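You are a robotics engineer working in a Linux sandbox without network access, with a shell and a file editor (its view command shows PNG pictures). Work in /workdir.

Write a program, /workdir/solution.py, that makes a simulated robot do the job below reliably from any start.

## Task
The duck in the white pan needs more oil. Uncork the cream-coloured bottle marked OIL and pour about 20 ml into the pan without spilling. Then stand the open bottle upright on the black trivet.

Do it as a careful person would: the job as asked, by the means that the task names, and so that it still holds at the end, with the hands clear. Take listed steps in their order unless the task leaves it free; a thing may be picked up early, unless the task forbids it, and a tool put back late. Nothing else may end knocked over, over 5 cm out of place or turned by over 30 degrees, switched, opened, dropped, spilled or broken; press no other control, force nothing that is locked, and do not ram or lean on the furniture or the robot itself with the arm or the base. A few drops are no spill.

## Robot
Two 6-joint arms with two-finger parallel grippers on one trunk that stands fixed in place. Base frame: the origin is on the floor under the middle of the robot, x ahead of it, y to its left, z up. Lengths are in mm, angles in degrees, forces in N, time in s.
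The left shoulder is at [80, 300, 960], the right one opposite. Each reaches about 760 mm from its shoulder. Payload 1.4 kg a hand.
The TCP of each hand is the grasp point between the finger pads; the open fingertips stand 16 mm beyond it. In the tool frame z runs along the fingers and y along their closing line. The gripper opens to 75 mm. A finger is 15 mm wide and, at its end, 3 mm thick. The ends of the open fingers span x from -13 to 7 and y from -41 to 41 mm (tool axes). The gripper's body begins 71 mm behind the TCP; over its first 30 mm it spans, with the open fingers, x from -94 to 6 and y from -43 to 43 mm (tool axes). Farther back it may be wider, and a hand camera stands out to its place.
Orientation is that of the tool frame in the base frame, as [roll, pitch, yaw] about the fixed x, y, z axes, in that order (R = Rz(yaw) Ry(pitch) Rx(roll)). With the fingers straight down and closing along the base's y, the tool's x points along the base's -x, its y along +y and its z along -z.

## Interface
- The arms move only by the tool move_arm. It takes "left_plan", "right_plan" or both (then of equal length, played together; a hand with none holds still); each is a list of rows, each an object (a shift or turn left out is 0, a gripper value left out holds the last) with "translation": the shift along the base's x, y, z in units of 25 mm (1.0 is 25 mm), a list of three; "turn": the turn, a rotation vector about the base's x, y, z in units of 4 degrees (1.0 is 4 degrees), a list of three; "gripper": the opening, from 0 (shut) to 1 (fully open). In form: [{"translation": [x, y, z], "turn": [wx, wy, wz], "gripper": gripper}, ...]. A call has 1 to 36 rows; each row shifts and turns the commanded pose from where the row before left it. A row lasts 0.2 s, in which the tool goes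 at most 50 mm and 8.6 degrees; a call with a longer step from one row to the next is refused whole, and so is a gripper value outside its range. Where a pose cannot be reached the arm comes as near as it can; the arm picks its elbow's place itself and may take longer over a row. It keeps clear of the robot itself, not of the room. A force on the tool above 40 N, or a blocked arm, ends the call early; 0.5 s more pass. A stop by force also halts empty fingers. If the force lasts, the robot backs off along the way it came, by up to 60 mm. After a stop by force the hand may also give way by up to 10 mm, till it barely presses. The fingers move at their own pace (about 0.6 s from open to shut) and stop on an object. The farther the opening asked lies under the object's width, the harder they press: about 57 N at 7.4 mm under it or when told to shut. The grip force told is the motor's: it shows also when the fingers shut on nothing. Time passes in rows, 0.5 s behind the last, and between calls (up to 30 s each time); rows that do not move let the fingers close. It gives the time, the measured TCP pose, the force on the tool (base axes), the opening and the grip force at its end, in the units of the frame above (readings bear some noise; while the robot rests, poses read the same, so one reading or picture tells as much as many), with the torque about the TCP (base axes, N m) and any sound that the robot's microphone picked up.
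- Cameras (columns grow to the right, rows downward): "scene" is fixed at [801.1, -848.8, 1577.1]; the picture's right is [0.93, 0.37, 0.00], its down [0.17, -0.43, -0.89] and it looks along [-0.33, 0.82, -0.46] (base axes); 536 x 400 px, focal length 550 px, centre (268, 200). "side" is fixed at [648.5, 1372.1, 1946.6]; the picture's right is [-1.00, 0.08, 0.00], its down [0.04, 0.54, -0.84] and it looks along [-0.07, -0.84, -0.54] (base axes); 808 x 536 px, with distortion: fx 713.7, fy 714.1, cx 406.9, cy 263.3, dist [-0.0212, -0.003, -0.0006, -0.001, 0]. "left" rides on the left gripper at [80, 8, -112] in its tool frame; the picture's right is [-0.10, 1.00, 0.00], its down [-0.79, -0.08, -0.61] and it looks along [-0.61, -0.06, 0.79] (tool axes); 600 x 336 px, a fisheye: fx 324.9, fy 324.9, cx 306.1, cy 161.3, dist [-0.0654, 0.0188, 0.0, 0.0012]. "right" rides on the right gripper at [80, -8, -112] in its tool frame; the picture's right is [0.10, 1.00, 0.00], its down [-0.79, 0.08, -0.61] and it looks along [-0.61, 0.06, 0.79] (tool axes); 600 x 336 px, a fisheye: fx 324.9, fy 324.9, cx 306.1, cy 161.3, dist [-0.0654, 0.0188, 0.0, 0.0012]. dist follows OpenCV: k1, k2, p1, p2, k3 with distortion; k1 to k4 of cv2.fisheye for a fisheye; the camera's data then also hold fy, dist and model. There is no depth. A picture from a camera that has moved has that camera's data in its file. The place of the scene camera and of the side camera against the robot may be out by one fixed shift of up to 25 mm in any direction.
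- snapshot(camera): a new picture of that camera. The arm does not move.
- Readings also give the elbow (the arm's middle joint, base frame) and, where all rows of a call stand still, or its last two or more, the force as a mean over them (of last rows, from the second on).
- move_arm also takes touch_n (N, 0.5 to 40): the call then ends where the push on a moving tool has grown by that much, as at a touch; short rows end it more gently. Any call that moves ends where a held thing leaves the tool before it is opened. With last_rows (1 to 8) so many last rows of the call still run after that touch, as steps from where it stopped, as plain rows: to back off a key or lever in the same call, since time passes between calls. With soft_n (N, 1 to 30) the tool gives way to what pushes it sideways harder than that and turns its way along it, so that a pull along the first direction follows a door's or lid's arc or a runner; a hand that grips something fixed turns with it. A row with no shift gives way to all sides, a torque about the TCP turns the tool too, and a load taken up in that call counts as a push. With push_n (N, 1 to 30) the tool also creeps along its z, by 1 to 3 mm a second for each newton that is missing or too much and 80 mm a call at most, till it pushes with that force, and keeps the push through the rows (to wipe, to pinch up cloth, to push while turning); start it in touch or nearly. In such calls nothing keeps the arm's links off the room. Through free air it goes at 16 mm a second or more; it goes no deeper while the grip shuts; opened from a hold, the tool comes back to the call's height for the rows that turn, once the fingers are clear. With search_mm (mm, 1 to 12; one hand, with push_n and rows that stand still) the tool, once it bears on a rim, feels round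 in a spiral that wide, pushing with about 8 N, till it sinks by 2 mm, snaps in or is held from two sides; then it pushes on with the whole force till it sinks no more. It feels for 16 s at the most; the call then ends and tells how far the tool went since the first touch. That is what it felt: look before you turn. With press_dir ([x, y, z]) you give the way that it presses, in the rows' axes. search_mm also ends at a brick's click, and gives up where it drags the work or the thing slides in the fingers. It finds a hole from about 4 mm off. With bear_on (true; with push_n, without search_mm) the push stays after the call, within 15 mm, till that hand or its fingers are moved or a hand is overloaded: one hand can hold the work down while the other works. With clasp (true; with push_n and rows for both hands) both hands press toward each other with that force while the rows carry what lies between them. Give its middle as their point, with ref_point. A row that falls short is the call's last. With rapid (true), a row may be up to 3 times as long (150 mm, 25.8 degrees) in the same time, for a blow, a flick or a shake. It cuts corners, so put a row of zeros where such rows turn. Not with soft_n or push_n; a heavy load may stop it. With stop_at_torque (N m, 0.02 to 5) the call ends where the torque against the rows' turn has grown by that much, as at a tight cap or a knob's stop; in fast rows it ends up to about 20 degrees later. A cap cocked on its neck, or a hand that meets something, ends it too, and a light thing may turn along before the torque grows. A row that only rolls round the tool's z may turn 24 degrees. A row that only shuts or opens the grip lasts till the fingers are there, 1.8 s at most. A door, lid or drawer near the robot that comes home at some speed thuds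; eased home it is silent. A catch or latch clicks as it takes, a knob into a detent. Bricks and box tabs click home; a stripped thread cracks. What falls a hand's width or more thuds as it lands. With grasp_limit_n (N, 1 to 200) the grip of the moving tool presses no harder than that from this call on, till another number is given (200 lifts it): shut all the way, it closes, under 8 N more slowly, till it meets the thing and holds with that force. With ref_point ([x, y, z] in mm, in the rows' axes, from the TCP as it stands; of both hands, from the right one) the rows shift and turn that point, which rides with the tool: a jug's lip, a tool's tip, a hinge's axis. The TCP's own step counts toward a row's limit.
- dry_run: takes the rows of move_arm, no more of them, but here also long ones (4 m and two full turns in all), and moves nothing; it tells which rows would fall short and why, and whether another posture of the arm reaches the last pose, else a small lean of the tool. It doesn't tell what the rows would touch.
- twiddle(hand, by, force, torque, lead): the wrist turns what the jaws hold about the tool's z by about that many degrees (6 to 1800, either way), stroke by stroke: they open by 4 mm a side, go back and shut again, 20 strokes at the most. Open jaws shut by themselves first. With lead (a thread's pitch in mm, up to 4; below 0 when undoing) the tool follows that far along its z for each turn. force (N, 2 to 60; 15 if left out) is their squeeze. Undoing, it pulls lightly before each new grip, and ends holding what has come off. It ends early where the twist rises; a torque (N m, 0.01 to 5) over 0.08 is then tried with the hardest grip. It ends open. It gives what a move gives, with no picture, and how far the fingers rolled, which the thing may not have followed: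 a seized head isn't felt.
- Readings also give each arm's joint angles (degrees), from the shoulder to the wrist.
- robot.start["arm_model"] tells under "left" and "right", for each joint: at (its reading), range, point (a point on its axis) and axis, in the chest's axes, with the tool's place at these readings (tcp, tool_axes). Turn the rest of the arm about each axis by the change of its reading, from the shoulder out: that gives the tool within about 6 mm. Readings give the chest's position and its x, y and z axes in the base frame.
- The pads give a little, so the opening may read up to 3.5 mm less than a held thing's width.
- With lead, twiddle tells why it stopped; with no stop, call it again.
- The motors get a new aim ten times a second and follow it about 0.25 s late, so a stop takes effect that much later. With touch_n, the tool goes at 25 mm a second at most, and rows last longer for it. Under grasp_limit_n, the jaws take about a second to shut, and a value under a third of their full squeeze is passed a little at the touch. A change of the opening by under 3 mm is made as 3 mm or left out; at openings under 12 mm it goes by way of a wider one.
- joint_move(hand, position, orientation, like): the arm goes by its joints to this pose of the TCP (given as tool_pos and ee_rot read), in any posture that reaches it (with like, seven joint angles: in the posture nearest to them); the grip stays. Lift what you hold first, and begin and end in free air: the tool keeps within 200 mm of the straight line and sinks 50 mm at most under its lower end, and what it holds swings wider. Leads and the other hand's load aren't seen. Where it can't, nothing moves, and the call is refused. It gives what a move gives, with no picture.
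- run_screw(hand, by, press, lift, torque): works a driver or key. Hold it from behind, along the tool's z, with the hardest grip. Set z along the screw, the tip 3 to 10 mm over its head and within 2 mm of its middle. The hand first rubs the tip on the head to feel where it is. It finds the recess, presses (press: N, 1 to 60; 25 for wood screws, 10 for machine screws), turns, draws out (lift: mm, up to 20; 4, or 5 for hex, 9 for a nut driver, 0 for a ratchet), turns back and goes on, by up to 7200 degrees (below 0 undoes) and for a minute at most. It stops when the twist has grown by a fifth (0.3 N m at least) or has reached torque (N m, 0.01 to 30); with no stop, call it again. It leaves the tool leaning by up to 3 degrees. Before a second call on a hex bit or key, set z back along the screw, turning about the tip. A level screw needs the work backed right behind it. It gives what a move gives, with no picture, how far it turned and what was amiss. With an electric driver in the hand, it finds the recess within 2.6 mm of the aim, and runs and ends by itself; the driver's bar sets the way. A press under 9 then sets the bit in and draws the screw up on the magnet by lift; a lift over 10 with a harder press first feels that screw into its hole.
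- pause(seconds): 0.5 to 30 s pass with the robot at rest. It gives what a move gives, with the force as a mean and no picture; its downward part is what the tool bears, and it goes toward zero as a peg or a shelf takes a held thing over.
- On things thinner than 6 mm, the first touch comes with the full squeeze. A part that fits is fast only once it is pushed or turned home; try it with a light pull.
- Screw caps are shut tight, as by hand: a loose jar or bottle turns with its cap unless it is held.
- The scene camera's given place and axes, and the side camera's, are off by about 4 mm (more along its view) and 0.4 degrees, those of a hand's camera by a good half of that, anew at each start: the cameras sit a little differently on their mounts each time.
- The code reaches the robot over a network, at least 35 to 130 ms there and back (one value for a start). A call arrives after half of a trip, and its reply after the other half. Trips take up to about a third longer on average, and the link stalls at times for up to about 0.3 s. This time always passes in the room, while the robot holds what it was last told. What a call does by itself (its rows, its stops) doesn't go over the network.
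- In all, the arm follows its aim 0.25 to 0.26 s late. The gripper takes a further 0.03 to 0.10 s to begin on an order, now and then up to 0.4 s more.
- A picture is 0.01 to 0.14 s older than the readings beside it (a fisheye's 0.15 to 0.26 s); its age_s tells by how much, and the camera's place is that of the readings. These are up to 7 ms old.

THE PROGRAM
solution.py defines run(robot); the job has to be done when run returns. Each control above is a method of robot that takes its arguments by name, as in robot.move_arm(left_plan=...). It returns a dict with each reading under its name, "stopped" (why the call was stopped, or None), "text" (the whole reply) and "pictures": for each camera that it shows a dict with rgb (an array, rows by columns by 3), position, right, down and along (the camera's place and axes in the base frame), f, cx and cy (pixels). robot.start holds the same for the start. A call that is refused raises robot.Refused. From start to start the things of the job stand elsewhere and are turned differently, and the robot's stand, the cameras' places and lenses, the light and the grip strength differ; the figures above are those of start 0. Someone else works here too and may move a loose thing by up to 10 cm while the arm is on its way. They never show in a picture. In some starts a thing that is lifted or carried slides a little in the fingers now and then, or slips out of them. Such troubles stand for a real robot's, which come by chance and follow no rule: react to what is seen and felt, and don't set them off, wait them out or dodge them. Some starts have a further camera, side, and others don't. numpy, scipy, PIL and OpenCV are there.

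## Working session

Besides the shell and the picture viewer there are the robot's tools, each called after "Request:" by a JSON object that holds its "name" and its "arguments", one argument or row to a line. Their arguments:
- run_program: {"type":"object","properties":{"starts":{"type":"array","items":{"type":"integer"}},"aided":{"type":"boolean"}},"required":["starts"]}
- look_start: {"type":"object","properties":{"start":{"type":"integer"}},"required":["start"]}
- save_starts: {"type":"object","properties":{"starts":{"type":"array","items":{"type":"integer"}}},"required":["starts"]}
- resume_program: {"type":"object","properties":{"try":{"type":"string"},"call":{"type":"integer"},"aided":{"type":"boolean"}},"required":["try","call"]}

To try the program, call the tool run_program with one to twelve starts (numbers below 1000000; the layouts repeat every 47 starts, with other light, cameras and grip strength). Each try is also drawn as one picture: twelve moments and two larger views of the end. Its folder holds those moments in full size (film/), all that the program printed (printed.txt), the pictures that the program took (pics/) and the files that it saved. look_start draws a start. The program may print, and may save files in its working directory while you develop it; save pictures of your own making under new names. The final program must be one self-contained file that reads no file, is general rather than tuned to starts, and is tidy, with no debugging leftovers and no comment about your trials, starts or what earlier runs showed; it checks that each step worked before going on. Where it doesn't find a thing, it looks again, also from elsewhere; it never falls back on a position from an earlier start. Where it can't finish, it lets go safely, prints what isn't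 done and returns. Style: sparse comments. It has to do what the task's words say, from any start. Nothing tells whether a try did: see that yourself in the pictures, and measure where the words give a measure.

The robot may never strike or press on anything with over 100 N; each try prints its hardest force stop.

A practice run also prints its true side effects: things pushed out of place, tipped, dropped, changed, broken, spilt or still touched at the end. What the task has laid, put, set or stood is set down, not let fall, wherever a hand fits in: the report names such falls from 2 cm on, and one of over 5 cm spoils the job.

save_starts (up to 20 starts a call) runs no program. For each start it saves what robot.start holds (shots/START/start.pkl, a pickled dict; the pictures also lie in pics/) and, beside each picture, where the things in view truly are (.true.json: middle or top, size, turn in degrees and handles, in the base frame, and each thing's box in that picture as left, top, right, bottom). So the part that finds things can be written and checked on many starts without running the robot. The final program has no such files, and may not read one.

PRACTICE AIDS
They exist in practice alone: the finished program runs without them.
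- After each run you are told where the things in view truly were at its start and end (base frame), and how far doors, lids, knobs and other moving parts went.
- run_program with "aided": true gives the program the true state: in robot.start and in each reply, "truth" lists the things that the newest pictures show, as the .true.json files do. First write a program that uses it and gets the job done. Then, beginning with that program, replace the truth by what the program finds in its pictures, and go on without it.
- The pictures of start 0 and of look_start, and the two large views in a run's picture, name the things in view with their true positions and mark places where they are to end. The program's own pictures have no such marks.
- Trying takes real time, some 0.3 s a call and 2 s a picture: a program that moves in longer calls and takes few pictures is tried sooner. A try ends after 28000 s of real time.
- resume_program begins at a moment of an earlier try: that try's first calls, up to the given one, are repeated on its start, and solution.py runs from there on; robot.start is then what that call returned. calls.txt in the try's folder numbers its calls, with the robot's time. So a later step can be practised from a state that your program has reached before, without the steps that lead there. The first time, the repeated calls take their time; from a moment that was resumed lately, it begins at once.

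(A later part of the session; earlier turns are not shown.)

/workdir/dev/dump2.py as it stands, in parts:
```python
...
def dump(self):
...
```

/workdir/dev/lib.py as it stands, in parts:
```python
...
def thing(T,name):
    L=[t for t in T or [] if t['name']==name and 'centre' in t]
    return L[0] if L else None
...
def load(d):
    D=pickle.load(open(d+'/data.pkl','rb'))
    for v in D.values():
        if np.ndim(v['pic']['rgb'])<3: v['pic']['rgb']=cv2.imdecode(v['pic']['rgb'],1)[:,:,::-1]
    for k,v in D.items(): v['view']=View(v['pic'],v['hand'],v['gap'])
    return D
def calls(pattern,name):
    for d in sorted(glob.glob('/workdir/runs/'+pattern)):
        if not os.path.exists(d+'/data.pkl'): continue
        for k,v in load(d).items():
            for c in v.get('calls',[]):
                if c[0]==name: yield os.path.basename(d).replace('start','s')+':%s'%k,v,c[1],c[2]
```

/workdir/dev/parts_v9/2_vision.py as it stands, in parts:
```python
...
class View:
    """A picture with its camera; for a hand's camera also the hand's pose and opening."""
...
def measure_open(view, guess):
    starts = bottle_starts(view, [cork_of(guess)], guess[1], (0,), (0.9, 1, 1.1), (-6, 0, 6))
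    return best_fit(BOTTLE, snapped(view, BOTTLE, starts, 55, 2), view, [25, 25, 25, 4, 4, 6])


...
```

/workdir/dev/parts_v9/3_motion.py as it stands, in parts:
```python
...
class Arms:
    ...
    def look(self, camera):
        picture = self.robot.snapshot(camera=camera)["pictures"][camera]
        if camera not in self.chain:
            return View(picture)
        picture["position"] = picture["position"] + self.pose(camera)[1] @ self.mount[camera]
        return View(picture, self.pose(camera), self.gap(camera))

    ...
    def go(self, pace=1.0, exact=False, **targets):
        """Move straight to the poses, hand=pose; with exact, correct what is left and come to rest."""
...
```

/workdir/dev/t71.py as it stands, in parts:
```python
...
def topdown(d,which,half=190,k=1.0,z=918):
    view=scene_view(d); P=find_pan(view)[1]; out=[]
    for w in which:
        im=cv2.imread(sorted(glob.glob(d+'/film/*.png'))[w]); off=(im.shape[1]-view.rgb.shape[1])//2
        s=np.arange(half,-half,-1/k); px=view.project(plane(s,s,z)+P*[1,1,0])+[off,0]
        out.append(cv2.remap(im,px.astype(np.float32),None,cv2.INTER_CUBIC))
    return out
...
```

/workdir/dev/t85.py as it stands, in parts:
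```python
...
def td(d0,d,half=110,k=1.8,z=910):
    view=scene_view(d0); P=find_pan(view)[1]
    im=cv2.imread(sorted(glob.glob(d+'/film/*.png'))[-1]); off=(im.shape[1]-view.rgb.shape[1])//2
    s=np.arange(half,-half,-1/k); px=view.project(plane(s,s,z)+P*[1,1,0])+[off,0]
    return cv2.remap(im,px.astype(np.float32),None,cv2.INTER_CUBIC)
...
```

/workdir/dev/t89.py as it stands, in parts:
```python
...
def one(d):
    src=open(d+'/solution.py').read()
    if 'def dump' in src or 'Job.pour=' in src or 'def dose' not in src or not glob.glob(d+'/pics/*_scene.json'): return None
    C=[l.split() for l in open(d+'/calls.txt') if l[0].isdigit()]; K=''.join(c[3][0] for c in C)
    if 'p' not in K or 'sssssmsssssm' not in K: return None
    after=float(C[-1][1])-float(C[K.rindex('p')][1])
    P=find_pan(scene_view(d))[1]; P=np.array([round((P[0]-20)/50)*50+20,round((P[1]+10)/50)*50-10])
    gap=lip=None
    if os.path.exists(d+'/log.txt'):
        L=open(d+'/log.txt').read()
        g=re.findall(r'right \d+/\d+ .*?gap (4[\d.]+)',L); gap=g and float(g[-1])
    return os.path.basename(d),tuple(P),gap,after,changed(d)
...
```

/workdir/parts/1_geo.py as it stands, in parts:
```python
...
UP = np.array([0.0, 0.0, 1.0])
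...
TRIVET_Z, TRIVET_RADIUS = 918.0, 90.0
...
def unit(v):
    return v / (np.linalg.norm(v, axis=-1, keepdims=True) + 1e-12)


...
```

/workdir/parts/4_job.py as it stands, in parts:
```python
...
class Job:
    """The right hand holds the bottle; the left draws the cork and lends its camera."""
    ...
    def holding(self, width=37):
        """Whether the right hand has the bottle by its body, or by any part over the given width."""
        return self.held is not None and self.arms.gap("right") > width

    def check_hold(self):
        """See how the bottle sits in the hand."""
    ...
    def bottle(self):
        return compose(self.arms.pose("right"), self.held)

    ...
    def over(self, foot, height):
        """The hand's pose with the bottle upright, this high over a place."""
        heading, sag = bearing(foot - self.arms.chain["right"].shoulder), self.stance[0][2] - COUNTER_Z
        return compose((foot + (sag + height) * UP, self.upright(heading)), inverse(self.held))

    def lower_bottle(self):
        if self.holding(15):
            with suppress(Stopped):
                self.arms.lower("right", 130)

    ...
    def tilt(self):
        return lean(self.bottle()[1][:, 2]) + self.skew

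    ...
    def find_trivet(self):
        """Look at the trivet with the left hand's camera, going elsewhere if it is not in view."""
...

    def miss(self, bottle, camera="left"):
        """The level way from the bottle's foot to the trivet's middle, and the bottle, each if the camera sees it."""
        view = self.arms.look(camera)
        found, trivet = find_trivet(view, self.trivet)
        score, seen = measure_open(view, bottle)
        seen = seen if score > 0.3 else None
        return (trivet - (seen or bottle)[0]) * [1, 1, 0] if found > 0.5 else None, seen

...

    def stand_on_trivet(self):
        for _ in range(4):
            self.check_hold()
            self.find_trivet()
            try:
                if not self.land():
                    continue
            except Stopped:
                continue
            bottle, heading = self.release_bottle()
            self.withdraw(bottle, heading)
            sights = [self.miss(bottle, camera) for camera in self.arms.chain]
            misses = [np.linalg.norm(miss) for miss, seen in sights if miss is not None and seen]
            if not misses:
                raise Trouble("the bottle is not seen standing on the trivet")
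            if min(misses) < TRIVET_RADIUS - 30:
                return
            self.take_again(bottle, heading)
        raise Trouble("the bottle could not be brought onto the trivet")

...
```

```bash
cd /workdir/dev && cat > t90.py <<'E'
from lib import *
R=pickle.load(open('t89.pkl','rb'))
def V(f):
    p=json.load(open(f[:-3]+'json')); p['rgb']=cv2.imread(f)[:,:,::-1]; return View(p)
rows=[]
for name,P,gap,after,ch in R:
    if ch<0.1: continue
    d='/workdir/runs/'+name
    C=[l.split() for l in open(d+'/calls.txt') if l[0].isdigit()]; K=''.join(c[3][0] for c in C)
    tp=float(C[K.rindex('p')][1])
    from t71 import topdown
    F=sorted(glob.glob(d+'/film/*.png')); T=[float(os.path.basename(f)[3:-5]) for f in F]
    idx=[i for i,t in enumerate(T) if t>tp+1]
    ims=[cv2.GaussianBlur(x.astype(np.float32),(0,0),2.5) for x in topdown(d,[0]+idx,half=110)]
    f=lambda x:(np.log(x[...,2]+10)-np.log(x[...,1]+10)); c=lambda a,b:np.mean(np.abs(f(a)-f(b)-np.median(f(a)-f(b)))>0.15)
    print(name,P[1],' '.join('%+.0fs:%d'%(T[i]-tp,100*c(ims[0],im)) for i,im in zip(idx,ims[1:])))
E
python t90.py
```

```text
051_start106 -60 +25s:41
051_start94 -60 +20s:23 +52s:23 +83s:17
051_start95 -110 +27s:38
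051_start96 -60 +4s:16 +24s:43
051_start98 40 +22s:42
052_start151 -60 
053_start189 -110 +4s:32 +22s:12
053_start195 -210 +23s:38
053_start204 -60 +23s:41
058_start1002 -210 +23s:32
058_start1003 -60 +4s:12 +24s:41
058_start1010 -110 +22s:16
059_start1012 -10 +25s:33
059_start39 -60 +22s:39
059_start42 -60 +4s:25 +22s:45
059_start43 -60 +24s:43
059_start45 -110 +22s:44
077_start1015 -10 +22s:40
077_start1018 -210 +25s:41
102_start1027 -10 +4s:15 +22s:40
102_start1031 -10 +21s:44
102_start1035 -60 +24s:14
102_start1036 -60 +24s:40
```

```bash
cd /workdir/dev && cat > t91.py <<'E'
from lib import *
from multiprocessing import Pool
def one(d):
    if not os.path.exists(d+'/data.pkl'): return []
    D=pickle.load(open(d+'/data.pkl','rb')); out=[]
    for k,v in D.items():
        names=[c[0] for c in v['calls']]
        if names!=['find_trivet','measure_open']: continue
        b,t=thing(v['truth'],'oil bottle'),thing(v['truth'],'trivet')
        if not b or not t: continue
        view=View(v['pic'],v['hand'],v['gap']); (st,tr),(sb,seen)=v['calls'][0][2],v['calls'][1][2]; guess=v['calls'][1][1][0]
        foot=np.array(b['centre'])-76*UP; true=(np.array(t['centre'])-foot)[:2]; h=foot[2]-918
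        H=0 if h<2 else 25
        ray=seen[0]-view.eye; onplane=view.eye+ray*(tr[2]+H-view.eye[2])/ray[2]
        out.append((os.path.basename(d),v['camera'],h,st,sb,true,(tr-seen[0])[:2]-true,(tr-onplane)[:2]-true,(tr-guess[0])[:2]-true,guess[0][2]-tr[2]-h,seen[0][2]-tr[2]-h))
    return out
if __name__=='__main__':
    with Pool(2) as p: R=sum(p.map(one,sorted(glob.glob('/workdir/runs/0[4-7]*'))),[])
    pickle.dump(R,open('t91.pkl','wb'))
    for cam in ('left','right'):
      for stand in (False,True):
        S=[r for r in R if r[1]==cam and (r[2]<2)==stand and r[3]>0.5]
        if not S: continue
        print(cam,'standing' if stand else 'hover',len(S),'height',np.percentile([r[2] for r in S],[0,10,50,90,100]),'support',np.percentile([100*r[4] for r in S],[0,10,50,90]),'true miss',np.percentile([np.linalg.norm(r[5]) for r in S],[50,90,100]))
        S=[r for r in S if r[4]>0.3]
        for i,n in ((6,'size'),(7,'plane'),(8,'readings')): print('   ',n,np.percentile([np.linalg.norm(r[i]) for r in S],[50,90,97,100]),'mean',np.mean([r[i] for r in S],0))
        print('    height err readings',np.percentile([r[9] for r in S],[0,10,50,90,100]),'seen',np.percentile([r[10] for r in S],[0,10,50,90,100]))
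E
timeout 570 python t91.py
```

```text
left hover 113 height [ 2.   4.6 20.  24.  43. ] support [32.4 41.4 47.2 55.5] true miss [ 14.9  74.2 111.4]
    size [ 6.1 10.9 22.  45.3] mean [ 0.5 -0.1]
    plane [  8.6  25.6  38.7 136.5] mean [ 4.6 -1.8]
    readings [12.8 23.9 27.9 30.1] mean [-0.7 -3.1]
    height err readings [-46.2 -17.4  11.5  31.5  62.9] seen [-31.6  -4.2   3.3  11.5  67. ]
left standing 137 height [0. 0. 0. 1. 1.] support [40.7 45.3 52.1 60.7] true miss [12.2 20.8 37.1]
    size [  4.2  12.  274.4 403.7] mean [ 8.9 -7.9]
    plane [  4.3   9.4 242.4 342.2] mean [ 4.2 -5.9]
    readings [ 11.9  24.1 261.4 413.3] mean [ 11.  -11.6]
    height err readings [-46.4 -14.2  10.9  39.   65.1] seen [-57.7  -6.2   1.7   9.7  94.1]
```

```bash
cd /workdir && cp -r parts dev/parts_v10 && python - <<'E'
p='parts/4_job.py'; s=open(p).read()
old=s[s.index('    def miss(self, bottle, camera="left"):'):s.index('    def stand_on_trivet(self):')]
new='''    def miss(self, bottle, camera="left", standing=True):
        """The level way from the bottle's foot to the trivet's middle, and whether the camera sees the bottle."""
        view = self.arms.look(camera)
        found, trivet = find_trivet(view, self.trivet)
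        score, seen = measure_open(view, bottle)
        foot = (seen if score > 0.3 else bottle)[0]
        if standing and score > 0.3:  # the trivet's plane tells the distance better than the bottle's size
            foot = view.eye + (foot - view.eye) * (trivet - view.eye)[2] / (foot - view.eye)[2]
        return (trivet - foot) * [1, 1, 0] if found > 0.5 else None, score > 0.3

    def land(self):
        """Bring the bottle down on the trivet; gives whether it may be let go."""
        arms = self.arms
        outward = (self.trivet - arms.chain["right"].shoulder) * [1, 1, 0]
        short = unit(outward) * np.clip(np.linalg.norm(outward) - 660, 0, 40)  # the arm's reach ends there
        foot = np.r_[self.trivet[:2], TRIVET_Z] - short
        arms.go(right=self.over(foot, 100))
        self.check_hold()
        for attempt in range(4):
            with suppress(Trouble):
                arms.go(0.6, True, right=self.over(foot, 25))
            if not self.holding():
                self.lower_bottle()
                return True
            miss, _ = self.miss(self.bottle(), standing=False)
            if miss is None or np.linalg.norm(miss) > 80:
                break
            if np.linalg.norm(miss - short) < 30 + 10 * attempt:
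                self.lower_bottle()
                miss, _ = self.miss(self.bottle())
                if miss is None or np.linalg.norm(miss) < 50 or not self.holding():
                    return True
                arms.go(0.6, right=self.over(foot, 45))
            foot = foot + miss - short
        arms.go(0.6, right=self.over(foot, 100))
        arms.go(right=self.over(foot - [0, 220, 0], 100))
        return False

'''
open(p,'w').write(s.replace(old,new))
E
cat > dev/hazard.py <<'E'


# ---- development only: watch the pan after the pour
import pickle
REC={'scene':[],'right':[],'marks':[]}
class Watcher:
    def __init__(s,r): s.r=r; s.start=r.start; s.Refused=r.Refused; s.on=False; s.t=0
    def shot(s):
        x=s.r.snapshot(camera='scene'); p=x['pictures']['scene']
        REC['scene'].append((s.t,dict(p,rgb=cv2.imencode('.png',np.asarray(p['rgb'])[:,:,2::-1])[1]),[t for t in x.get('truth') or [] if 'duck' in t['name']]))
    def __getattr__(s,k):
        def f(**kw):
            x=getattr(s.r,k)(**kw); s.t=x.get('t',s.t)
            if k=='snapshot' and x.get('truth') and kw['camera']=='right': REC['right'].append((s.t,[t for t in x['truth'] if t['name'] in('oil bottle','shallow casserole pan','duck piece')]))
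            if s.on and k!='snapshot': s.shot()
            return x
        return f
_dose=Job.dose
def dose(self):
    self.arms.robot.shot()
    _dose(self); w=self.arms.robot; w.on=True
    REC['marks'].append(dict(t=w.t,bottle=self.bottle(),rim=self.rim,gap=self.arms.gap('right'),tilt=self.tilt()))
Job.dose=dose
_run=run
def run(robot):
    w=Watcher(robot)
    try:
        _run(w); REC['end']=w.t
        for i in range(10): w.pause(seconds=3)
    finally: pickle.dump(REC,open('rec.pkl','wb'))
E
./build.sh dev/hazard.py
```

```text
(no output)
```

Request:
{"name": "run_program", "arguments": {
  "starts": [1026,1027,1031,1033,1036,1038,1039,1040,1041,1042,1043,1044],
  "aided": true
}}

```text
start 1026: the program ran to its end; ended at 213 s after 280 calls; force stops 0; side effects: none; picture: runs/103_start1026/film.png
truly, at the start (base frame, mm): oil bottle middle [507.0, -112.0, 976.0], turned 134.0 degrees; shallow casserole pan middle [770.0, -60.0, 934.0], turned -90.0 degrees; trivet top [469.0, 82.0, 918.0], turned 85.0 degrees; trivet middle [469.0, 82.0, 909.0], turned 85.0 degrees; hob power key middle [624.0, 60.0, 905.0], slid to -0.0 (shut 0.0, open 2.0); top drawer unit drawer middle [640.0, 400.0, 777.0], slid to 0.0 (shut 0.0, open 635.0); slotted turner middle [758.0, 267.0, 916.0], turned -2.0 degrees; cork stopper middle [507.0, -112.0, 1055.0], turned 134.0 degrees; steel mixing bowl middle [715.0, 450.0, 950.0], turned -90.0 degrees; minus key middle [624.0, 15.0, 905.0], slid to -0.0 (shut 0.0, open 2.0)
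truly, at the end (base frame, mm): oil bottle middle [487.0, 68.0, 994.0], turned 132.0 degrees; shallow casserole pan middle [770.0, -60.0, 934.0], turned -90.0 degrees; trivet top [469.0, 82.0, 918.0], turned 85.0 degrees; trivet middle [469.0, 82.0, 909.0], turned 85.0 degrees; cork stopper middle [491.0, 280.0, 913.0], turned -89.0 degrees; minus key middle [624.0, 15.0, 905.0], slid to -0.0 (shut 0.0, open 2.0); plus key middle [624.0, -25.0, 905.0], slid to -0.0 (shut 0.0, open 2.0); hob power key middle [624.0, 60.0, 905.0], slid to -0.0 (shut 0.0, open 2.0); left zone key middle [624.0, -90.0, 905.0], slid to -0.0 (shut 0.0, open 2.0); duck piece middle [668.0, 4.0, 924.0], turned -90.0 degrees; middle zone key middle [624.0, -145.0, 905.0], slid to -0.0 (shut 0.0, open 2.0); duck piece middle [665.0, -86.0, 921.0], turned -90.0 degrees; duck piece middle [685.0, -57.0, 919.0], turned -90.0 degrees; duck piece middle [691.0, 6.0, 920.0], turned -90.0 degrees; duck piece middle [698.0, 43.0, 924.0], turned -91.0 degrees; duck piece middle [690.0, -104.0, 923.0], turned -90.0 degrees
truly, parts that move: hob power key slides from 0 (shut) to 2 (open) mm: -0 at the start, -0 to -0 on the way, -0 at the end; top drawer unit drawer slides from 0 (shut) to 635 (open) mm: 0 at the start, 0 to 0 on the way, 0 at the end; minus key slides from 0 (shut) to 2 (open) mm: -0 at the start, -0 to -0 on the way, -0 at the end; middle zone key slides from 0 (shut) to 2 (open) mm: -0 at the start, -0 to -0 on the way, -0 at the end; right zone key slides from 0 (shut) to 2 (open) mm: -0 at the start, -0 to -0 on the way, -0 at the end; left zone key slides from 0 (shut) to 2 (open) mm: -0 at the start, -0 to -0 on the way, -0 at the end; plus key slides from 0 (shut) to 2 (open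) mm: -0 at the start, -0 to -0 on the way, -0 at the end

start 1027: the program ran to its end; ended at 194 s after 276 calls; force stops 0; side effects: none; picture: runs/103_start1027/film.png
truly, at the start (base frame, mm): oil bottle middle [426.0, -53.0, 976.0], turned -26.0 degrees; shallow casserole pan middle [770.0, -10.0, 934.0], turned -90.0 degrees; trivet top [404.0, 234.0, 918.0], turned -9.0 degrees; trivet middle [404.0, 234.0, 909.0], turned -9.0 degrees; cork stopper middle [426.0, -53.0, 1055.0], turned -26.0 degrees; hob power key middle [624.0, 110.0, 905.0], slid to -0.0 (shut 0.0, open 2.0); minus key middle [624.0, 65.0, 905.0], slid to -0.0 (shut 0.0, open 2.0); slotted turner middle [758.0, 317.0, 916.0], turned -2.0 degrees; plus key middle [624.0, 25.0, 905.0], slid to -0.0 (shut 0.0, open 2.0); top drawer unit drawer middle [640.0, 450.0, 777.0], slid to 0.0 (shut 0.0, open 635.0)
truly, at the end (base frame, mm): oil bottle middle [407.0, 240.0, 994.0], turned -32.0 degrees; shallow casserole pan middle [770.0, -10.0, 934.0], turned -90.0 degrees; trivet top [404.0, 234.0, 918.0], turned -9.0 degrees; trivet middle [404.0, 234.0, 909.0], turned -9.0 degrees; cork stopper middle [420.0, 440.0, 913.0], turned 111.0 degrees; hob power key middle [624.0, 110.0, 905.0], slid to -0.0 (shut 0.0, open 2.0); minus key middle [624.0, 65.0, 905.0], slid to -0.0 (shut 0.0, open 2.0); plus key middle [624.0, 25.0, 905.0], slid to -0.0 (shut 0.0, open 2.0); duck piece middle [668.0, 54.0, 924.0], turned -90.0 degrees; duck piece middle [698.0, 93.0, 924.0], turned -91.0 degrees; duck piece middle [691.0, 56.0, 920.0], turned -90.0 degrees; duck piece middle [706.0, 66.0, 920.0], turned -90.0 degrees; duck piece middle [685.0, -7.0, 919.0],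 turned -90.0 degrees; duck piece middle [665.0, -36.0, 921.0], turned -90.0 degrees; duck piece middle [729.0, 102.0, 925.0], turned -90.0 degrees; middle zone key middle [624.0, -95.0, 905.0], slid to -0.0 (shut 0.0, open 2.0)
truly, parts that move: hob power key slides from 0 (shut) to 2 (open) mm: -0 at the start, -0 to -0 on the way, -0 at the end; minus key slides from 0 (shut) to 2 (open) mm: -0 at the start, -0 to -0 on the way, -0 at the end; plus key slides from 0 (shut) to 2 (open) mm: -0 at the start, -0 to -0 on the way, -0 at the end; top drawer unit drawer slides from 0 (shut) to 635 (open) mm: 0 at the start, 0 to 0 on the way, 0 at the end; right zone key slides from 0 (shut) to 2 (open) mm: -0 at the start, -0 to -0 on the way, -0 at the end; middle zone key slides from 0 (shut) to 2 (open) mm: -0 at the start, -0 to -0 on the way, -0 at the end; left zone key slides from 0 (shut) to 2 (open) mm: -0 at the start, -0 to -0 on the way, -0 at the end

start 1031: the program ran to its end; ended at 201 s after 284 calls; force stops 0; side effects: none; picture: runs/103_start1031/film.png
truly, at the start (base frame, mm): oil bottle middle [485.0, -102.0, 976.0], turned 115.0 degrees; shallow casserole pan middle [770.0, 40.0, 934.0], turned -90.0 degrees; trivet top [480.0, 192.0, 918.0], turned 63.0 degrees; trivet middle [480.0, 192.0, 909.0], turned 63.0 degrees; hob power key middle [624.0, 160.0, 905.0], slid to -0.0 (shut 0.0, open 2.0); minus key middle [624.0, 115.0, 905.0], slid to -0.0 (shut 0.0, open 2.0); plus key middle [624.0, 75.0, 905.0], slid to -0.0 (shut 0.0, open 2.0); duck piece middle [668.0, 104.0, 924.0], turned -90.0 degrees; duck piece middle [698.0, 143.0, 924.0], turned -90.0 degrees; slotted turner middle [758.0, 367.0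, 916.0], turned -2.0 degrees; cork stopper middle [485.0, -102.0, 1055.0], turned 115.0 degrees; duck piece middle [691.0, 106.0, 920.0], turned -90.0 degrees
truly, at the end (base frame, mm): oil bottle middle [470.0, 206.0, 994.0], turned 143.0 degrees; shallow casserole pan middle [770.0, 40.0, 934.0], turned -90.0 degrees; trivet top [480.0, 192.0, 918.0], turned 63.0 degrees; trivet middle [480.0, 192.0, 909.0], turned 63.0 degrees; minus key middle [624.0, 115.0, 905.0], slid to -0.0 (shut 0.0, open 2.0); hob power key middle [624.0, 160.0, 905.0], slid to -0.0 (shut 0.0, open 2.0); plus key middle [624.0, 75.0, 905.0], slid to -0.0 (shut 0.0, open 2.0); cork stopper middle [474.0, 403.0, 913.0], turned -74.0 degrees; duck piece middle [668.0, 104.0, 924.0], turned -90.0 degrees; left zone key middle [624.0, 10.0, 905.0], slid to -0.0 (shut 0.0, open 2.0); duck piece middle [665.0, 14.0, 921.0], turned -90.0 degrees; duck piece middle [691.0, 106.0, 920.0], turned -90.0 degrees; duck piece middle [685.0, 43.0, 919.0], turned -90.0 degrees; duck piece middle [698.0, 143.0, 924.0], turned -91.0 degrees; middle zone key middle [624.0, -45.0, 905.0], slid to -0.0 (shut 0.0, open 2.0); duck piece middle [706.0, 116.0, 920.0], turned -90.0 degrees
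truly, parts that move: hob power key slides from 0 (shut) to 2 (open) mm: -0 at the start, -0 to -0 on the way, -0 at the end; minus key slides from 0 (shut) to 2 (open) mm: -0 at the start, -0 to -0 on the way, -0 at the end; plus key slides from 0 (shut) to 2 (open) mm: -0 at the start, -0 to -0 on the way, -0 at the end; right zone key slides from 0 (shut) to 2 (open) mm: -0 at the start, -0 to -0 on the way, -0 at the end; middle zone key slides from 0 (shut) to 2 (open) mm: -0 at the start, -0 to -0 on the way, -0 at the end; left zone key slides from 0 (shut) to 2 (open) mm: -0 at the start, -0 to -0 on the way, -0 at the end; top pan drawer unit pan drawer slides from 0 (shut) to 635 (open) mm: 0 at the start, 0 to 0 on the way, 0 at the end; top drawer unit drawer slides from 0 (shut) to 635 (open) mm: 0 at the start, 0 to 0 on the way, 0 at the end

start 1033: the program ran to its end; ended at 221 s after 323 calls; force stops 0; side effects: none; picture: runs/103_start1033/film.png
truly, at the start (base frame, mm): oil bottle middle [427.0, -117.0, 976.0], turned -130.0 degrees; shallow casserole pan middle [770.0, -10.0, 934.0], turned -90.0 degrees; trivet top [443.0, 105.0, 918.0], turned 157.0 degrees; trivet middle [443.0, 105.0, 909.0], turned 157.0 degrees; hob power key middle [624.0, 110.0, 905.0], slid to -0.0 (shut 0.0, open 2.0); cork stopper middle [427.0, -117.0, 1055.0], turned -130.0 degrees; minus key middle [624.0, 65.0, 905.0], slid to -0.0 (shut 0.0, open 2.0); slotted turner middle [758.0, 317.0, 916.0], turned -2.0 degrees; top drawer unit drawer middle [640.0, 450.0, 777.0], slid to 0.0 (shut 0.0, open 635.0)
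truly, at the end (base frame, mm): oil bottle middle [429.0, 107.0, 994.0], turned -132.0 degrees; shallow casserole pan middle [770.0, -10.0, 934.0], turned -90.0 degrees; trivet top [443.0, 105.0, 918.0], turned 157.0 degrees; trivet middle [443.0, 105.0, 909.0], turned 157.0 degrees; cork stopper middle [444.0, 300.0, 913.0], turned 0.0 degrees; plus key middle [624.0, 25.0, 905.0], slid to -0.0 (shut 0.0, open 2.0); minus key middle [624.0, 65.0, 905.0], slid to -0.0 (shut 0.0, open 2.0); hob power key middle [624.0, 110.0, 905.0], slid to -0.0 (shut 0.0, open 2.0); left zone key middle [624.0, -40.0, 905.0], slid to -0.0 (shut 0.0, open 2.0); duck piece middle [667.0, 53.0, 924.0], turned -95.0 degrees; middle zone key middle [624.0, -95.0, 905.0], slid to -0.0 (shut 0.0, open 2.0); duck piece middle [665.0, -36.0, 921.0], turned -90.0 degrees; duck piece middle [685.0, -7.0, 919.0], turned -90.0 degrees; right zone key middle [624.0, -150.0, 905.0], slid to -0.0 (shut 0.0, open 2.0); duck piece middle [698.0, 58.0, 920.0], turned -84.0 degrees; duck piece middle [698.0, 93.0, 924.0], turned -91.0 degrees
truly, parts that move: hob power key slides from 0 (shut) to 2 (open) mm: -0 at the start, -0 to -0 on the way, -0 at the end; minus key slides from 0 (shut) to 2 (open) mm: -0 at the start, -0 to -0 on the way, -0 at the end; top drawer unit drawer slides from 0 (shut) to 635 (open) mm: 0 at the start, 0 to 0 on the way, 0 at the end; right zone key slides from 0 (shut) to 2 (open) mm: -0 at the start, -0 to -0 on the way, -0 at the end; middle zone key slides from 0 (shut) to 2 (open) mm: -0 at the start, -0 to -0 on the way, -0 at the end; left zone key slides from 0 (shut) to 2 (open) mm: -0 at the start, -0 to -0 on the way, -0 at the end; plus key slides from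 0 (shut) to 2 (open) mm: -0 at the start, -0 to -0 on the way, -0 at the end

start 1036: the program ran to its end; ended at 203 s after 299 calls; force stops 0; side effects: none; picture: runs/103_start1036/film.png
truly, at the start (base frame, mm): oil bottle middle [441.0, -26.0, 976.0], turned 151.0 degrees; shallow casserole pan middle [770.0, -60.0, 934.0], turned -90.0 degrees; trivet top [417.0, 137.0, 918.0], turned 106.0 degrees; trivet middle [417.0, 137.0, 909.0], turned 106.0 degrees; cork stopper middle [441.0, -26.0, 1055.0], turned 151.0 degrees; hob power key middle [624.0, 60.0, 905.0], slid to -0.0 (shut 0.0, open 2.0); top drawer unit drawer middle [640.0, 400.0, 777.0], slid to 0.0 (shut 0.0, open 635.0); slotted turner middle [758.0, 267.0, 916.0], turned -2.0 degrees; steel mixing bowl middle [715.0, 450.0, 950.0], turned -90.0 degrees; minus key middle [624.0, 15.0, 905.0], slid to -0.0 (shut 0.0, open 2.0)
truly, at the end (base frame, mm): oil bottle middle [416.0, 138.0, 994.0], turned 142.0 degrees; shallow casserole pan middle [770.0, -60.0, 934.0], turned -90.0 degrees; trivet top [417.0, 137.0, 918.0], turned 106.0 degrees; trivet middle [417.0, 137.0, 909.0], turned 106.0 degrees; cork stopper middle [439.0, 343.0, 913.0], turned -88.0 degrees; hob power key middle [624.0, 60.0, 905.0], slid to -0.0 (shut 0.0, open 2.0); minus key middle [624.0, 15.0, 905.0], slid to -0.0 (shut 0.0, open 2.0); plus key middle [624.0, -25.0, 905.0], slid to -0.0 (shut 0.0, open 2.0); duck piece middle [668.0, 4.0, 924.0], turned -90.0 degrees; left zone key middle [624.0, -90.0, 905.0], slid to -0.0 (shut 0.0, open 2.0); duck piece middle [691.0, 6.0, 920.0], turned -90.0 degrees; duck piece middle [698.0, 43.0, 924.0], turned -91.0 degrees; duck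 piece middle [665.0, -86.0, 921.0], turned -90.0 degrees; duck piece middle [685.0, -57.0, 919.0], turned -90.0 degrees; middle zone key middle [624.0, -145.0, 905.0], slid to -0.0 (shut 0.0, open 2.0); duck piece middle [706.0, 16.0, 920.0], turned -90.0 degrees
truly, parts that move: hob power key slides from 0 (shut) to 2 (open) mm: -0 at the start, -0 to -0 on the way, -0 at the end; top drawer unit drawer slides from 0 (shut) to 635 (open) mm: 0 at the start, 0 to 0 on the way, 0 at the end; minus key slides from 0 (shut) to 2 (open) mm: -0 at the start, -0 to -0 on the way, -0 at the end; left zone key slides from 0 (shut) to 2 (open) mm: -0 at the start, -0 to -0 on the way, -0 at the end; middle zone key slides from 0 (shut) to 2 (open) mm: -0 at the start, -0 to -0 on the way, -0 at the end; right zone key slides from 0 (shut) to 2 (open) mm: -0 at the start, -0 to -0 on the way, -0 at the end; plus key slides from 0 (shut) to 2 (open) mm: -0 at the start, -0 to -0 on the way, -0 at the end

start 1038: the program ran to its end; ended at 312 s after 427 calls; force stops 0; side effects: none; picture: runs/103_start1038/film.png
truly, at the start (base frame, mm): oil bottle middle [451.0, -75.0, 976.0], turned 77.0 degrees; shallow casserole pan middle [770.0, 40.0, 934.0], turned -90.0 degrees; trivet top [476.0, 121.0, 918.0], turned 66.0 degrees; trivet middle [476.0, 121.0, 909.0], turned 66.0 degrees; hob power key middle [624.0, 160.0, 905.0], slid to -0.0 (shut 0.0, open 2.0); cork stopper middle [451.0, -75.0, 1055.0], turned 77.0 degrees; plus key middle [624.0, 75.0, 905.0], slid to -0.0 (shut 0.0, open 2.0); duck piece middle [668.0, 104.0, 924.0], turned -90.0 degrees; duck piece middle [698.0, 143.0, 924.0], turned -90.0 degrees; slotted turner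 middle [758.0, 367.0, 916.0], turned -2.0 degrees; duck piece middle [691.0, 106.0, 920.0], turned -90.0 degrees
truly, at the end (base frame, mm): oil bottle middle [486.0, 131.0, 994.0], turned 134.0 degrees; shallow casserole pan middle [770.0, 40.0, 934.0], turned -90.0 degrees; trivet top [476.0, 121.0, 918.0], turned 66.0 degrees; trivet middle [476.0, 121.0, 909.0], turned 66.0 degrees; cork stopper middle [500.0, 332.0, 913.0], turned -86.0 degrees; plus key middle [624.0, 75.0, 905.0], slid to -0.0 (shut 0.0, open 2.0); minus key middle [624.0, 115.0, 905.0], slid to -0.0 (shut 0.0, open 2.0); left zone key middle [624.0, 10.0, 905.0], slid to -0.0 (shut 0.0, open 2.0); hob power key middle [624.0, 160.0, 905.0], slid to -0.0 (shut 0.0, open 2.0); middle zone key middle [624.0, -45.0, 905.0], slid to -0.0 (shut 0.0, open 2.0); duck piece middle [688.0, 93.0, 924.0], turned -131.0 degrees; duck piece middle [683.0, 9.0, 915.0], turned 126.0 degrees; duck piece middle [689.0, 51.0, 922.0], turned -124.0 degrees; right zone key middle [624.0, -100.0, 905.0], slid to -0.0 (shut 0.0, open 2.0); duck piece middle [698.0, 143.0, 924.0], turned -91.0 degrees; duck piece middle [711.0, 35.0, 929.0], turned 55.0 degrees
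truly, parts that move: hob power key slides from 0 (shut) to 2 (open) mm: -0 at the start, -0 to -0 on the way, -0 at the end; plus key slides from 0 (shut) to 2 (open) mm: -0 at the start, -0 to -0 on the way, -0 at the end; right zone key slides from 0 (shut) to 2 (open) mm: -0 at the start, -0 to -0 on the way, -0 at the end; middle zone key slides from 0 (shut) to 2 (open) mm: -0 at the start, -0 to -0 on the way, -0 at the end; left zone key slides from 0 (shut) to 2 (open) mm: -0 at the start, -0 to -0 on the way, -0 at the end; minus key slides from 0 (shut) to 2 (open) mm: -0 at the start, -0 to -0 on the way, -0 at the end; top pan drawer unit pan drawer slides from 0 (shut) to 635 (open) mm: 0 at the start, 0 to 0 on the way, 0 at the end; top drawer unit drawer slides from 0 (shut) to 635 (open) mm: 0 at the start, 0 to 0 on the way, 0 at the end

start 1039: the program ran to its end; ended at 245 s after 342 calls; force stops 0; side effects: none; picture: runs/103_start1039/film.png
truly, at the start (base frame, mm): oil bottle middle [514.0, -132.0, 976.0], turned 63.0 degrees; shallow casserole pan middle [770.0, -60.0, 934.0], turned -90.0 degrees; trivet top [460.0, 27.0, 918.0], turned -108.0 degrees; trivet middle [460.0, 27.0, 909.0], turned -108.0 degrees; cork stopper middle [514.0, -132.0, 1055.0], turned 63.0 degrees; top drawer unit drawer middle [640.0, 400.0, 777.0], slid to 0.0 (shut 0.0, open 635.0); slotted turner middle [758.0, 267.0, 916.0], turned -2.0 degrees; steel mixing bowl middle [715.0, 450.0, 950.0], turned -90.0 degrees
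truly, at the end (base frame, mm): oil bottle middle [472.0, 44.0, 994.0], turned 132.0 degrees; shallow casserole pan middle [770.0, -60.0, 934.0], turned -90.0 degrees; trivet top [460.0, 27.0, 918.0], turned -108.0 degrees; trivet middle [460.0, 27.0, 909.0], turned -108.0 degrees; cork stopper middle [476.0, 233.0, 913.0], turned -97.0 degrees; plus key middle [624.0, -25.0, 905.0], slid to -0.0 (shut 0.0, open 2.0); minus key middle [624.0, 15.0, 905.0], slid to -0.0 (shut 0.0, open 2.0); left zone key middle [624.0, -90.0, 905.0], slid to -0.0 (shut 0.0, open 2.0); hob power key middle [624.0, 60.0, 905.0], slid to -0.0 (shut 0.0, open 2.0); middle zone key middle [624.0, -145.0, 905.0], slid to -0.0 (shut 0.0, open 2.0); duck piece middle [667.0, 2.0, 924.0], turned -99.0 degrees; duck piece middle [680.0, -97.0, 924.0], turned 134.0 degrees; right zone key middle [624.0, -200.0, 905.0], slid to -0.0 (shut 0.0, open 2.0); duck piece middle [697.0, 43.0, 924.0], turned -94.0 degrees; duck piece middle [687.0, -141.0, 922.0], turned -58.0 degrees; duck piece middle [709.0, -73.0, 923.0], turned -118.0 degrees
truly, parts that move: top drawer unit drawer slides from 0 (shut) to 635 (open) mm: 0 at the start, 0 to 0 on the way, 0 at the end; right zone key slides from 0 (shut) to 2 (open) mm: -0 at the start, -0 to -0 on the way, -0 at the end; middle zone key slides from 0 (shut) to 2 (open) mm: -0 at the start, -0 to -0 on the way, -0 at the end; left zone key slides from 0 (shut) to 2 (open) mm: -0 at the start, -0 to -0 on the way, -0 at the end; plus key slides from 0 (shut) to 2 (open) mm: -0 at the start, -0 to -0 on the way, -0 at the end; minus key slides from 0 (shut) to 2 (open) mm: -0 at the start, -0 to -0 on the way, -0 at the end; hob power key slides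 from 0 (shut) to 2 (open) mm: -0 at the start, -0 to -0 on the way, -0 at the end

start 1040: the program ran to its end; ended at 228 s after 345 calls; force stops 1, the hardest at 40 N; side effects: none; picture: runs/103_start1040/film.png
truly, at the start (base frame, mm): oil bottle middle [397.0, -158.0, 976.0], turned -64.0 degrees; shallow casserole pan middle [770.0, -60.0, 934.0], turned -90.0 degrees; trivet top [426.0, 28.0, 918.0], turned 129.0 degrees; trivet middle [426.0, 28.0, 909.0], turned 129.0 degrees; cork stopper middle [397.0, -158.0, 1055.0], turned -64.0 degrees; hob power key middle [624.0, 60.0, 905.0], slid to -0.0 (shut 0.0, open 2.0); top drawer unit drawer middle [640.0, 400.0, 777.0], slid to 0.0 (shut 0.0, open 635.0); slotted turner middle [758.0, 267.0, 916.0], turned -2.0 degrees; minus key middle [624.0, 15.0, 905.0], slid to -0.0 (shut 0.0, open 2.0); steel mixing bowl middle [715.0, 450.0, 950.0], turned -90.0 degrees
truly, at the end (base frame, mm): oil bottle middle [440.0, 35.0, 994.0], turned -49.0 degrees; shallow casserole pan middle [770.0, -60.0, 934.0], turned -90.0 degrees; trivet top [426.0, 28.0, 918.0], turned 129.0 degrees; trivet middle [426.0, 28.0, 909.0], turned 129.0 degrees; cork stopper middle [448.0, 237.0, 913.0], turned 77.0 degrees; plus key middle [624.0, -25.0, 905.0], slid to -0.0 (shut 0.0, open 2.0); minus key middle [624.0, 15.0, 905.0], slid to -0.0 (shut 0.0, open 2.0); left zone key middle [624.0, -90.0, 905.0], slid to -0.0 (shut 0.0, open 2.0); hob power key middle [624.0, 60.0, 905.0], slid to -0.0 (shut 0.0, open 2.0); middle zone key middle [624.0, -145.0, 905.0], slid to -0.0 (shut 0.0, open 2.0); duck piece middle [668.0, 4.0, 924.0], turned -90.0 degrees; duck piece middle [665.0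, -86.0, 921.0], turned -90.0 degrees; duck piece middle [685.0, -57.0, 919.0], turned -90.0 degrees; right zone key middle [624.0, -200.0, 905.0], slid to -0.0 (shut 0.0, open 2.0); duck piece middle [691.0, 6.0, 920.0], turned -90.0 degrees; duck piece middle [680.0, -140.0, 921.0], turned -90.0 degrees
truly, parts that move: hob power key slides from 0 (shut) to 2 (open) mm: -0 at the start, -0 to -0 on the way, -0 at the end; top drawer unit drawer slides from 0 (shut) to 635 (open) mm: 0 at the start, 0 to 0 on the way, 0 at the end; minus key slides from 0 (shut) to 2 (open) mm: -0 at the start, -0 to -0 on the way, -0 at the end; right zone key slides from 0 (shut) to 2 (open) mm: -0 at the start, -0 to -0 on the way, -0 at the end; middle zone key slides from 0 (shut) to 2 (open) mm: -0 at the start, -0 to -0 on the way, -0 at the end; left zone key slides from 0 (shut) to 2 (open) mm: -0 at the start, -0 to -0 on the way, -0 at the end; plus key slides from 0 (shut) to 2 (open) mm: -0 at the start, -0 to -0 on the way, -0 at the end

start 1041: the program ran to its end; ended at 221 s after 306 calls; force stops 0; side effects: none; picture: runs/103_start1041/film.png
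truly, at the start (base frame, mm): oil bottle middle [422.0, -183.0, 976.0], turned 53.0 degrees; shallow casserole pan middle [820.0, -210.0, 934.0], turned -90.0 degrees; trivet top [482.0, 28.0, 918.0], turned -110.0 degrees; cork stopper middle [422.0, -183.0, 1055.0], turned 53.0 degrees; trivet middle [482.0, 28.0, 909.0], turned -110.0 degrees; middle zone key middle [674.0, -295.0, 905.0], slid to -0.0 (shut 0.0, open 2.0); right zone key middle [674.0, -350.0, 905.0], slid to -0.0 (shut 0.0, open 2.0); left zone key middle [674.0, -240.0, 905.0], slid to -0.0 (shut 0.0, open 2.0); plus key middle [674.0, -175.0, 905.0], slid to -0.0 (shut 0.0, open 2.0); minus key middle [674.0, -135.0, 905.0], slid to -0.0 (shut 0.0, open 2.0); top drawer unit drawer middle [690.0, 250.0, 777.0], slid to 0.0 (shut 0.0, open 635.0); duck piece middle [715.0, -236.0, 921.0], turned -90.0 degrees; hob power key middle [674.0, -90.0, 905.0], slid to -0.0 (shut 0.0, open 2.0); duck piece middle [730.0, -290.0, 921.0], turned -90.0 degrees; top pan drawer unit pan drawer middle [689.0, -450.0, 776.0], slid to 0.0 (shut 0.0, open 635.0); duck piece middle [735.0, -207.0, 919.0], turned -90.0 degrees
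truly, at the end (base frame, mm): oil bottle middle [480.0, 27.0, 994.0], turned 38.0 degrees; shallow casserole pan middle [820.0, -210.0, 934.0], turned -90.0 degrees; trivet top [482.0, 28.0, 918.0], turned -110.0 degrees; trivet middle [482.0, 28.0, 909.0], turned -110.0 degrees; cork stopper middle [496.0, 225.0, 913.0], turned 168.0 degrees; hob power key middle [674.0, -90.0, 905.0], slid to -0.0 (shut 0.0, open 2.0); minus key middle [674.0, -135.0, 905.0], slid to -0.0 (shut 0.0, open 2.0); plus key middle [674.0, -175.0, 905.0], slid to -0.0 (shut 0.0, open 2.0); left zone key middle [674.0, -240.0, 905.0], slid to -0.0 (shut 0.0, open 2.0); duck piece middle [745.0, -164.0, 925.0], turned -127.0 degrees; duck piece middle [761.0, -128.0, 919.0], turned 117.0 degrees; duck piece middle [730.0, -205.0, 920.0], turned -35.0 degrees; duck piece middle [712.0, -238.0, 924.0], turned -162.0 degrees; duck piece middle [770.0, -153.0, 920.0], turned -23.0 degrees; middle zone key middle [674.0, -295.0, 905.0], slid to -0.0 (shut 0.0, open 2.0)
truly, parts that move: middle zone key slides from 0 (shut) to 2 (open) mm: -0 at the start, -0 to -0 on the way, -0 at the end; right zone key slides from 0 (shut) to 2 (open) mm: -0 at the start, -0 to -0 on the way, -0 at the end; left zone key slides from 0 (shut) to 2 (open) mm: -0 at the start, -0 to -0 on the way, -0 at the end; plus key slides from 0 (shut) to 2 (open) mm: -0 at the start, -0 to -0 on the way, -0 at the end; minus key slides from 0 (shut) to 2 (open) mm: -0 at the start, -0 to -0 on the way, -0 at the end; top drawer unit drawer slides from 0 (shut) to 635 (open) mm: 0 at the start, 0 to 0 on the way, 0 at the end; hob power key slides from 0 (shut) to 2 (open) mm: -0 at the start, -0 to -0 on the way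, -0 at the end; top pan drawer unit pan drawer slides from 0 (shut) to 635 (open) mm: 0 at the start, 0 to 0 on the way, 0 at the end

start 1042: the program ran to its end; ended at 235 s after 299 calls; force stops 0; side effects: none; picture: runs/103_start1042/film.png
truly, at the start (base frame, mm): oil bottle middle [489.0, -33.0, 976.0], turned -16.0 degrees; shallow casserole pan middle [770.0, 40.0, 934.0], turned -90.0 degrees; trivet top [444.0, 206.0, 918.0], turned 116.0 degrees; trivet middle [444.0, 206.0, 909.0], turned 116.0 degrees; hob power key middle [624.0, 160.0, 905.0], slid to -0.0 (shut 0.0, open 2.0); cork stopper middle [489.0, -33.0, 1055.0], turned -16.0 degrees; minus key middle [624.0, 115.0, 905.0], slid to -0.0 (shut 0.0, open 2.0); plus key middle [624.0, 75.0, 905.0], slid to -0.0 (shut 0.0, open 2.0); duck piece middle [668.0, 104.0, 924.0], turned -90.0 degrees; duck piece middle [698.0, 143.0, 924.0], turned -90.0 degrees; slotted turner middle [758.0, 367.0, 916.0], turned -2.0 degrees; duck piece middle [691.0, 106.0, 920.0], turned -90.0 degrees
truly, at the end (base frame, mm): oil bottle middle [448.0, 211.0, 994.0], turned -36.0 degrees; shallow casserole pan middle [770.0, 40.0, 934.0], turned -90.0 degrees; trivet top [444.0, 206.0, 918.0], turned 116.0 degrees; trivet middle [444.0, 206.0, 909.0], turned 116.0 degrees; cork stopper middle [464.0, 418.0, 913.0], turned 107.0 degrees; hob power key middle [624.0, 160.0, 905.0], slid to -0.0 (shut 0.0, open 2.0); minus key middle [624.0, 115.0, 905.0], slid to -0.0 (shut 0.0, open 2.0); plus key middle [624.0, 75.0, 905.0], slid to -0.0 (shut 0.0, open 2.0); duck piece middle [668.0, 104.0, 924.0], turned -90.0 degrees; left zone key middle [624.0, 10.0, 905.0],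 slid to -0.0 (shut 0.0, open 2.0); duck piece middle [691.0, 106.0, 920.0], turned -90.0 degrees; duck piece middle [698.0, 143.0, 924.0], turned -90.0 degrees; duck piece middle [665.0, 14.0, 921.0], turned -90.0 degrees; duck piece middle [685.0, 43.0, 919.0], turned -90.0 degrees; middle zone key middle [624.0, -45.0, 905.0], slid to -0.0 (shut 0.0, open 2.0); duck piece middle [706.0, 116.0, 920.0], turned -90.0 degrees
truly, parts that move: hob power key slides from 0 (shut) to 2 (open) mm: -0 at the start, -0 to -0 on the way, -0 at the end; minus key slides from 0 (shut) to 2 (open) mm: -0 at the start, -0 to -0 on the way, -0 at the end; plus key slides from 0 (shut) to 2 (open) mm: -0 at the start, -0 to -0 on the way, -0 at the end; right zone key slides from 0 (shut) to 2 (open) mm: -0 at the start, -0 to -0 on the way, -0 at the end; middle zone key slides from 0 (shut) to 2 (open) mm: -0 at the start, -0 to -0 on the way, -0 at the end; left zone key slides from 0 (shut) to 2 (open) mm: -0 at the start, -0 to -0 on the way, -0 at the end; top pan drawer unit pan drawer slides from 0 (shut) to 635 (open) mm: 0 at the start, 0 to 0 on the way, 0 at the end; top drawer unit drawer slides from 0 (shut) to 635 (open) mm: 0 at the start, 0 to 0 on the way, 0 at the end

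start 1043: the program ran to its end; ended at 218 s after 299 calls; force stops 0; side effects: none; picture: runs/103_start1043/film.png
truly, at the start (base frame, mm): oil bottle middle [518.0, -304.0, 976.0], turned 63.0 degrees; shallow casserole pan middle [820.0, -210.0, 934.0], turned -90.0 degrees; trivet top [471.0, 93.0, 918.0], turned -118.0 degrees; trivet middle [471.0, 93.0, 909.0], turned -118.0 degrees; cork stopper middle [518.0, -304.0, 1055.0], turned 63.0 degrees; middle zone key middle [674.0, -295.0, 905.0], slid to -0.0 (shut 0.0, open 2.0); right zone key middle [674.0, -350.0, 905.0], slid to -0.0 (shut 0.0, open 2.0); left zone key middle [674.0, -240.0, 905.0], slid to -0.0 (shut 0.0, open 2.0); plus key middle [674.0, -175.0, 905.0], slid to -0.0 (shut 0.0, open 2.0); top drawer unit drawer middle [690.0, 250.0, 777.0], slid to 0.0 (shut 0.0, open 635.0); minus key middle [674.0, -135.0, 905.0], slid to -0.0 (shut 0.0, open 2.0); duck piece middle [715.0, -236.0, 921.0], turned -90.0 degrees; hob power key middle [674.0, -90.0, 905.0], slid to -0.0 (shut 0.0, open 2.0); duck piece middle [730.0, -290.0, 921.0], turned -90.0 degrees; top pan drawer unit pan drawer middle [689.0, -450.0, 776.0], slid to 0.0 (shut 0.0, open 635.0); duck piece middle [735.0, -207.0, 919.0], turned -90.0 degrees
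truly, at the end (base frame, mm): oil bottle middle [482.0, 97.0, 994.0], turned 134.0 degrees; shallow casserole pan middle [820.0, -210.0, 934.0], turned -90.0 degrees; trivet top [471.0, 93.0, 918.0], turned -118.0 degrees; trivet middle [471.0, 93.0, 909.0], turned -118.0 degrees; cork stopper middle [486.0, 300.0, 913.0], turned -88.0 degrees; hob power key middle [674.0, -90.0, 905.0], slid to -0.0 (shut 0.0, open 2.0); minus key middle [674.0, -135.0, 905.0], slid to -0.0 (shut 0.0, open 2.0); plus key middle [674.0, -175.0, 905.0], slid to -0.0 (shut 0.0, open 2.0); duck piece middle [718.0, -146.0, 924.0], turned -90.0 degrees; duck piece middle [748.0, -107.0, 924.0], turned -90.0 degrees; slotted turner middle [808.0, 117.0, 916.0], turned -2.0 degrees; duck piece middle [741.0, -144.0, 920.0], turned -90.0 degrees; duck piece middle [756.0, -134.0, 920.0], turned -90.0 degrees; duck piece middle [779.0, -98.0, 925.0], turned -90.0 degrees; left zone key middle [674.0, -240.0, 905.0], slid to -0.0 (shut 0.0, open 2.0)
truly, parts that move: middle zone key slides from 0 (shut) to 2 (open) mm: -0 at the start, -0 to -0 on the way, -0 at the end; right zone key slides from 0 (shut) to 2 (open) mm: -0 at the start, -0 to -0 on the way, -0 at the end; left zone key slides from 0 (shut) to 2 (open) mm: -0 at the start, -0 to -0 on the way, -0 at the end; plus key slides from 0 (shut) to 2 (open) mm: -0 at the start, -0 to -0 on the way, -0 at the end; top drawer unit drawer slides from 0 (shut) to 635 (open) mm: 0 at the start, 0 to 0 on the way, 0 at the end; minus key slides from 0 (shut) to 2 (open) mm: -0 at the start, -0 to -0 on the way, -0 at the end; hob power key slides from 0 (shut) to 2 (open) mm: -0 at the start, -0 to -0 on the way, -0 at the end; top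 pan drawer unit pan drawer slides from 0 (shut) to 635 (open) mm: 0 at the start, 0 to 0 on the way, 0 at the end

start 1044: the program ran to its end; ended at 222 s after 317 calls; force stops 4, the hardest at 40 N; side effects: none; picture: runs/103_start1044/film.png
truly, at the start (base frame, mm): oil bottle middle [514.0, -119.0, 976.0], turned 45.0 degrees; shallow casserole pan middle [770.0, -60.0, 934.0], turned -90.0 degrees; trivet top [430.0, 80.0, 918.0], turned -90.0 degrees; trivet middle [430.0, 80.0, 909.0], turned -90.0 degrees; hob power key middle [624.0, 60.0, 905.0], slid to -0.0 (shut 0.0, open 2.0); cork stopper middle [514.0, -119.0, 1055.0], turned 45.0 degrees; top drawer unit drawer middle [640.0, 400.0, 777.0], slid to 0.0 (shut 0.0, open 635.0); slotted turner middle [758.0, 267.0, 916.0], turned -2.0 degrees; steel mixing bowl middle [715.0, 450.0, 950.0], turned -90.0 degrees; minus key middle [624.0, 15.0, 905.0], slid to -0.0 (shut 0.0, open 2.0)
truly, at the end (base frame, mm): oil bottle middle [438.0, 59.0, 994.0], turned 45.0 degrees; shallow casserole pan middle [770.0, -60.0, 934.0], turned -90.0 degrees; trivet top [430.0, 80.0, 918.0], turned -90.0 degrees; trivet middle [430.0, 80.0, 909.0], turned -90.0 degrees; cork stopper middle [449.0, 274.0, 913.0], turned 174.0 degrees; plus key middle [624.0, -25.0, 905.0], slid to -0.0 (shut 0.0, open 2.0); minus key middle [624.0, 15.0, 905.0], slid to -0.0 (shut 0.0, open 2.0); hob power key middle [624.0, 60.0, 905.0], slid to -0.0 (shut 0.0, open 2.0); left zone key middle [624.0, -90.0, 905.0], slid to -0.0 (shut 0.0, open 2.0); duck piece middle [665.0, 0.0, 925.0], turned -103.0 degrees; middle zone key middle [624.0, -145.0, 905.0], slid to -0.0 (shut 0.0, open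 2.0); duck piece middle [665.0, -86.0, 921.0], turned -90.0 degrees; duck piece middle [685.0, -57.0, 919.0], turned -90.0 degrees; right zone key middle [624.0, -200.0, 905.0], slid to -0.0 (shut 0.0, open 2.0); duck piece middle [696.0, 9.0, 920.0], turned -86.0 degrees; duck piece middle [698.0, 43.0, 924.0], turned -91.0 degrees
truly, parts that move: hob power key slides from 0 (shut) to 2 (open) mm: -0 at the start, -0 to -0 on the way, -0 at the end; top drawer unit drawer slides from 0 (shut) to 635 (open) mm: 0 at the start, 0 to 0 on the way, 0 at the end; minus key slides from 0 (shut) to 2 (open) mm: -0 at the start, -0 to -0 on the way, -0 at the end; right zone key slides from 0 (shut) to 2 (open) mm: -0 at the start, -0 to -0 on the way, -0 at the end; middle zone key slides from 0 (shut) to 2 (open) mm: -0 at the start, -0 to -0 on the way, -0 at the end; left zone key slides from 0 (shut) to 2 (open) mm: -0 at the start, -0 to -0 on the way, -0 at the end; plus key slides from 0 (shut) to 2 (open) mm: -0 at the start, -0 to -0 on the way, -0 at the end
```

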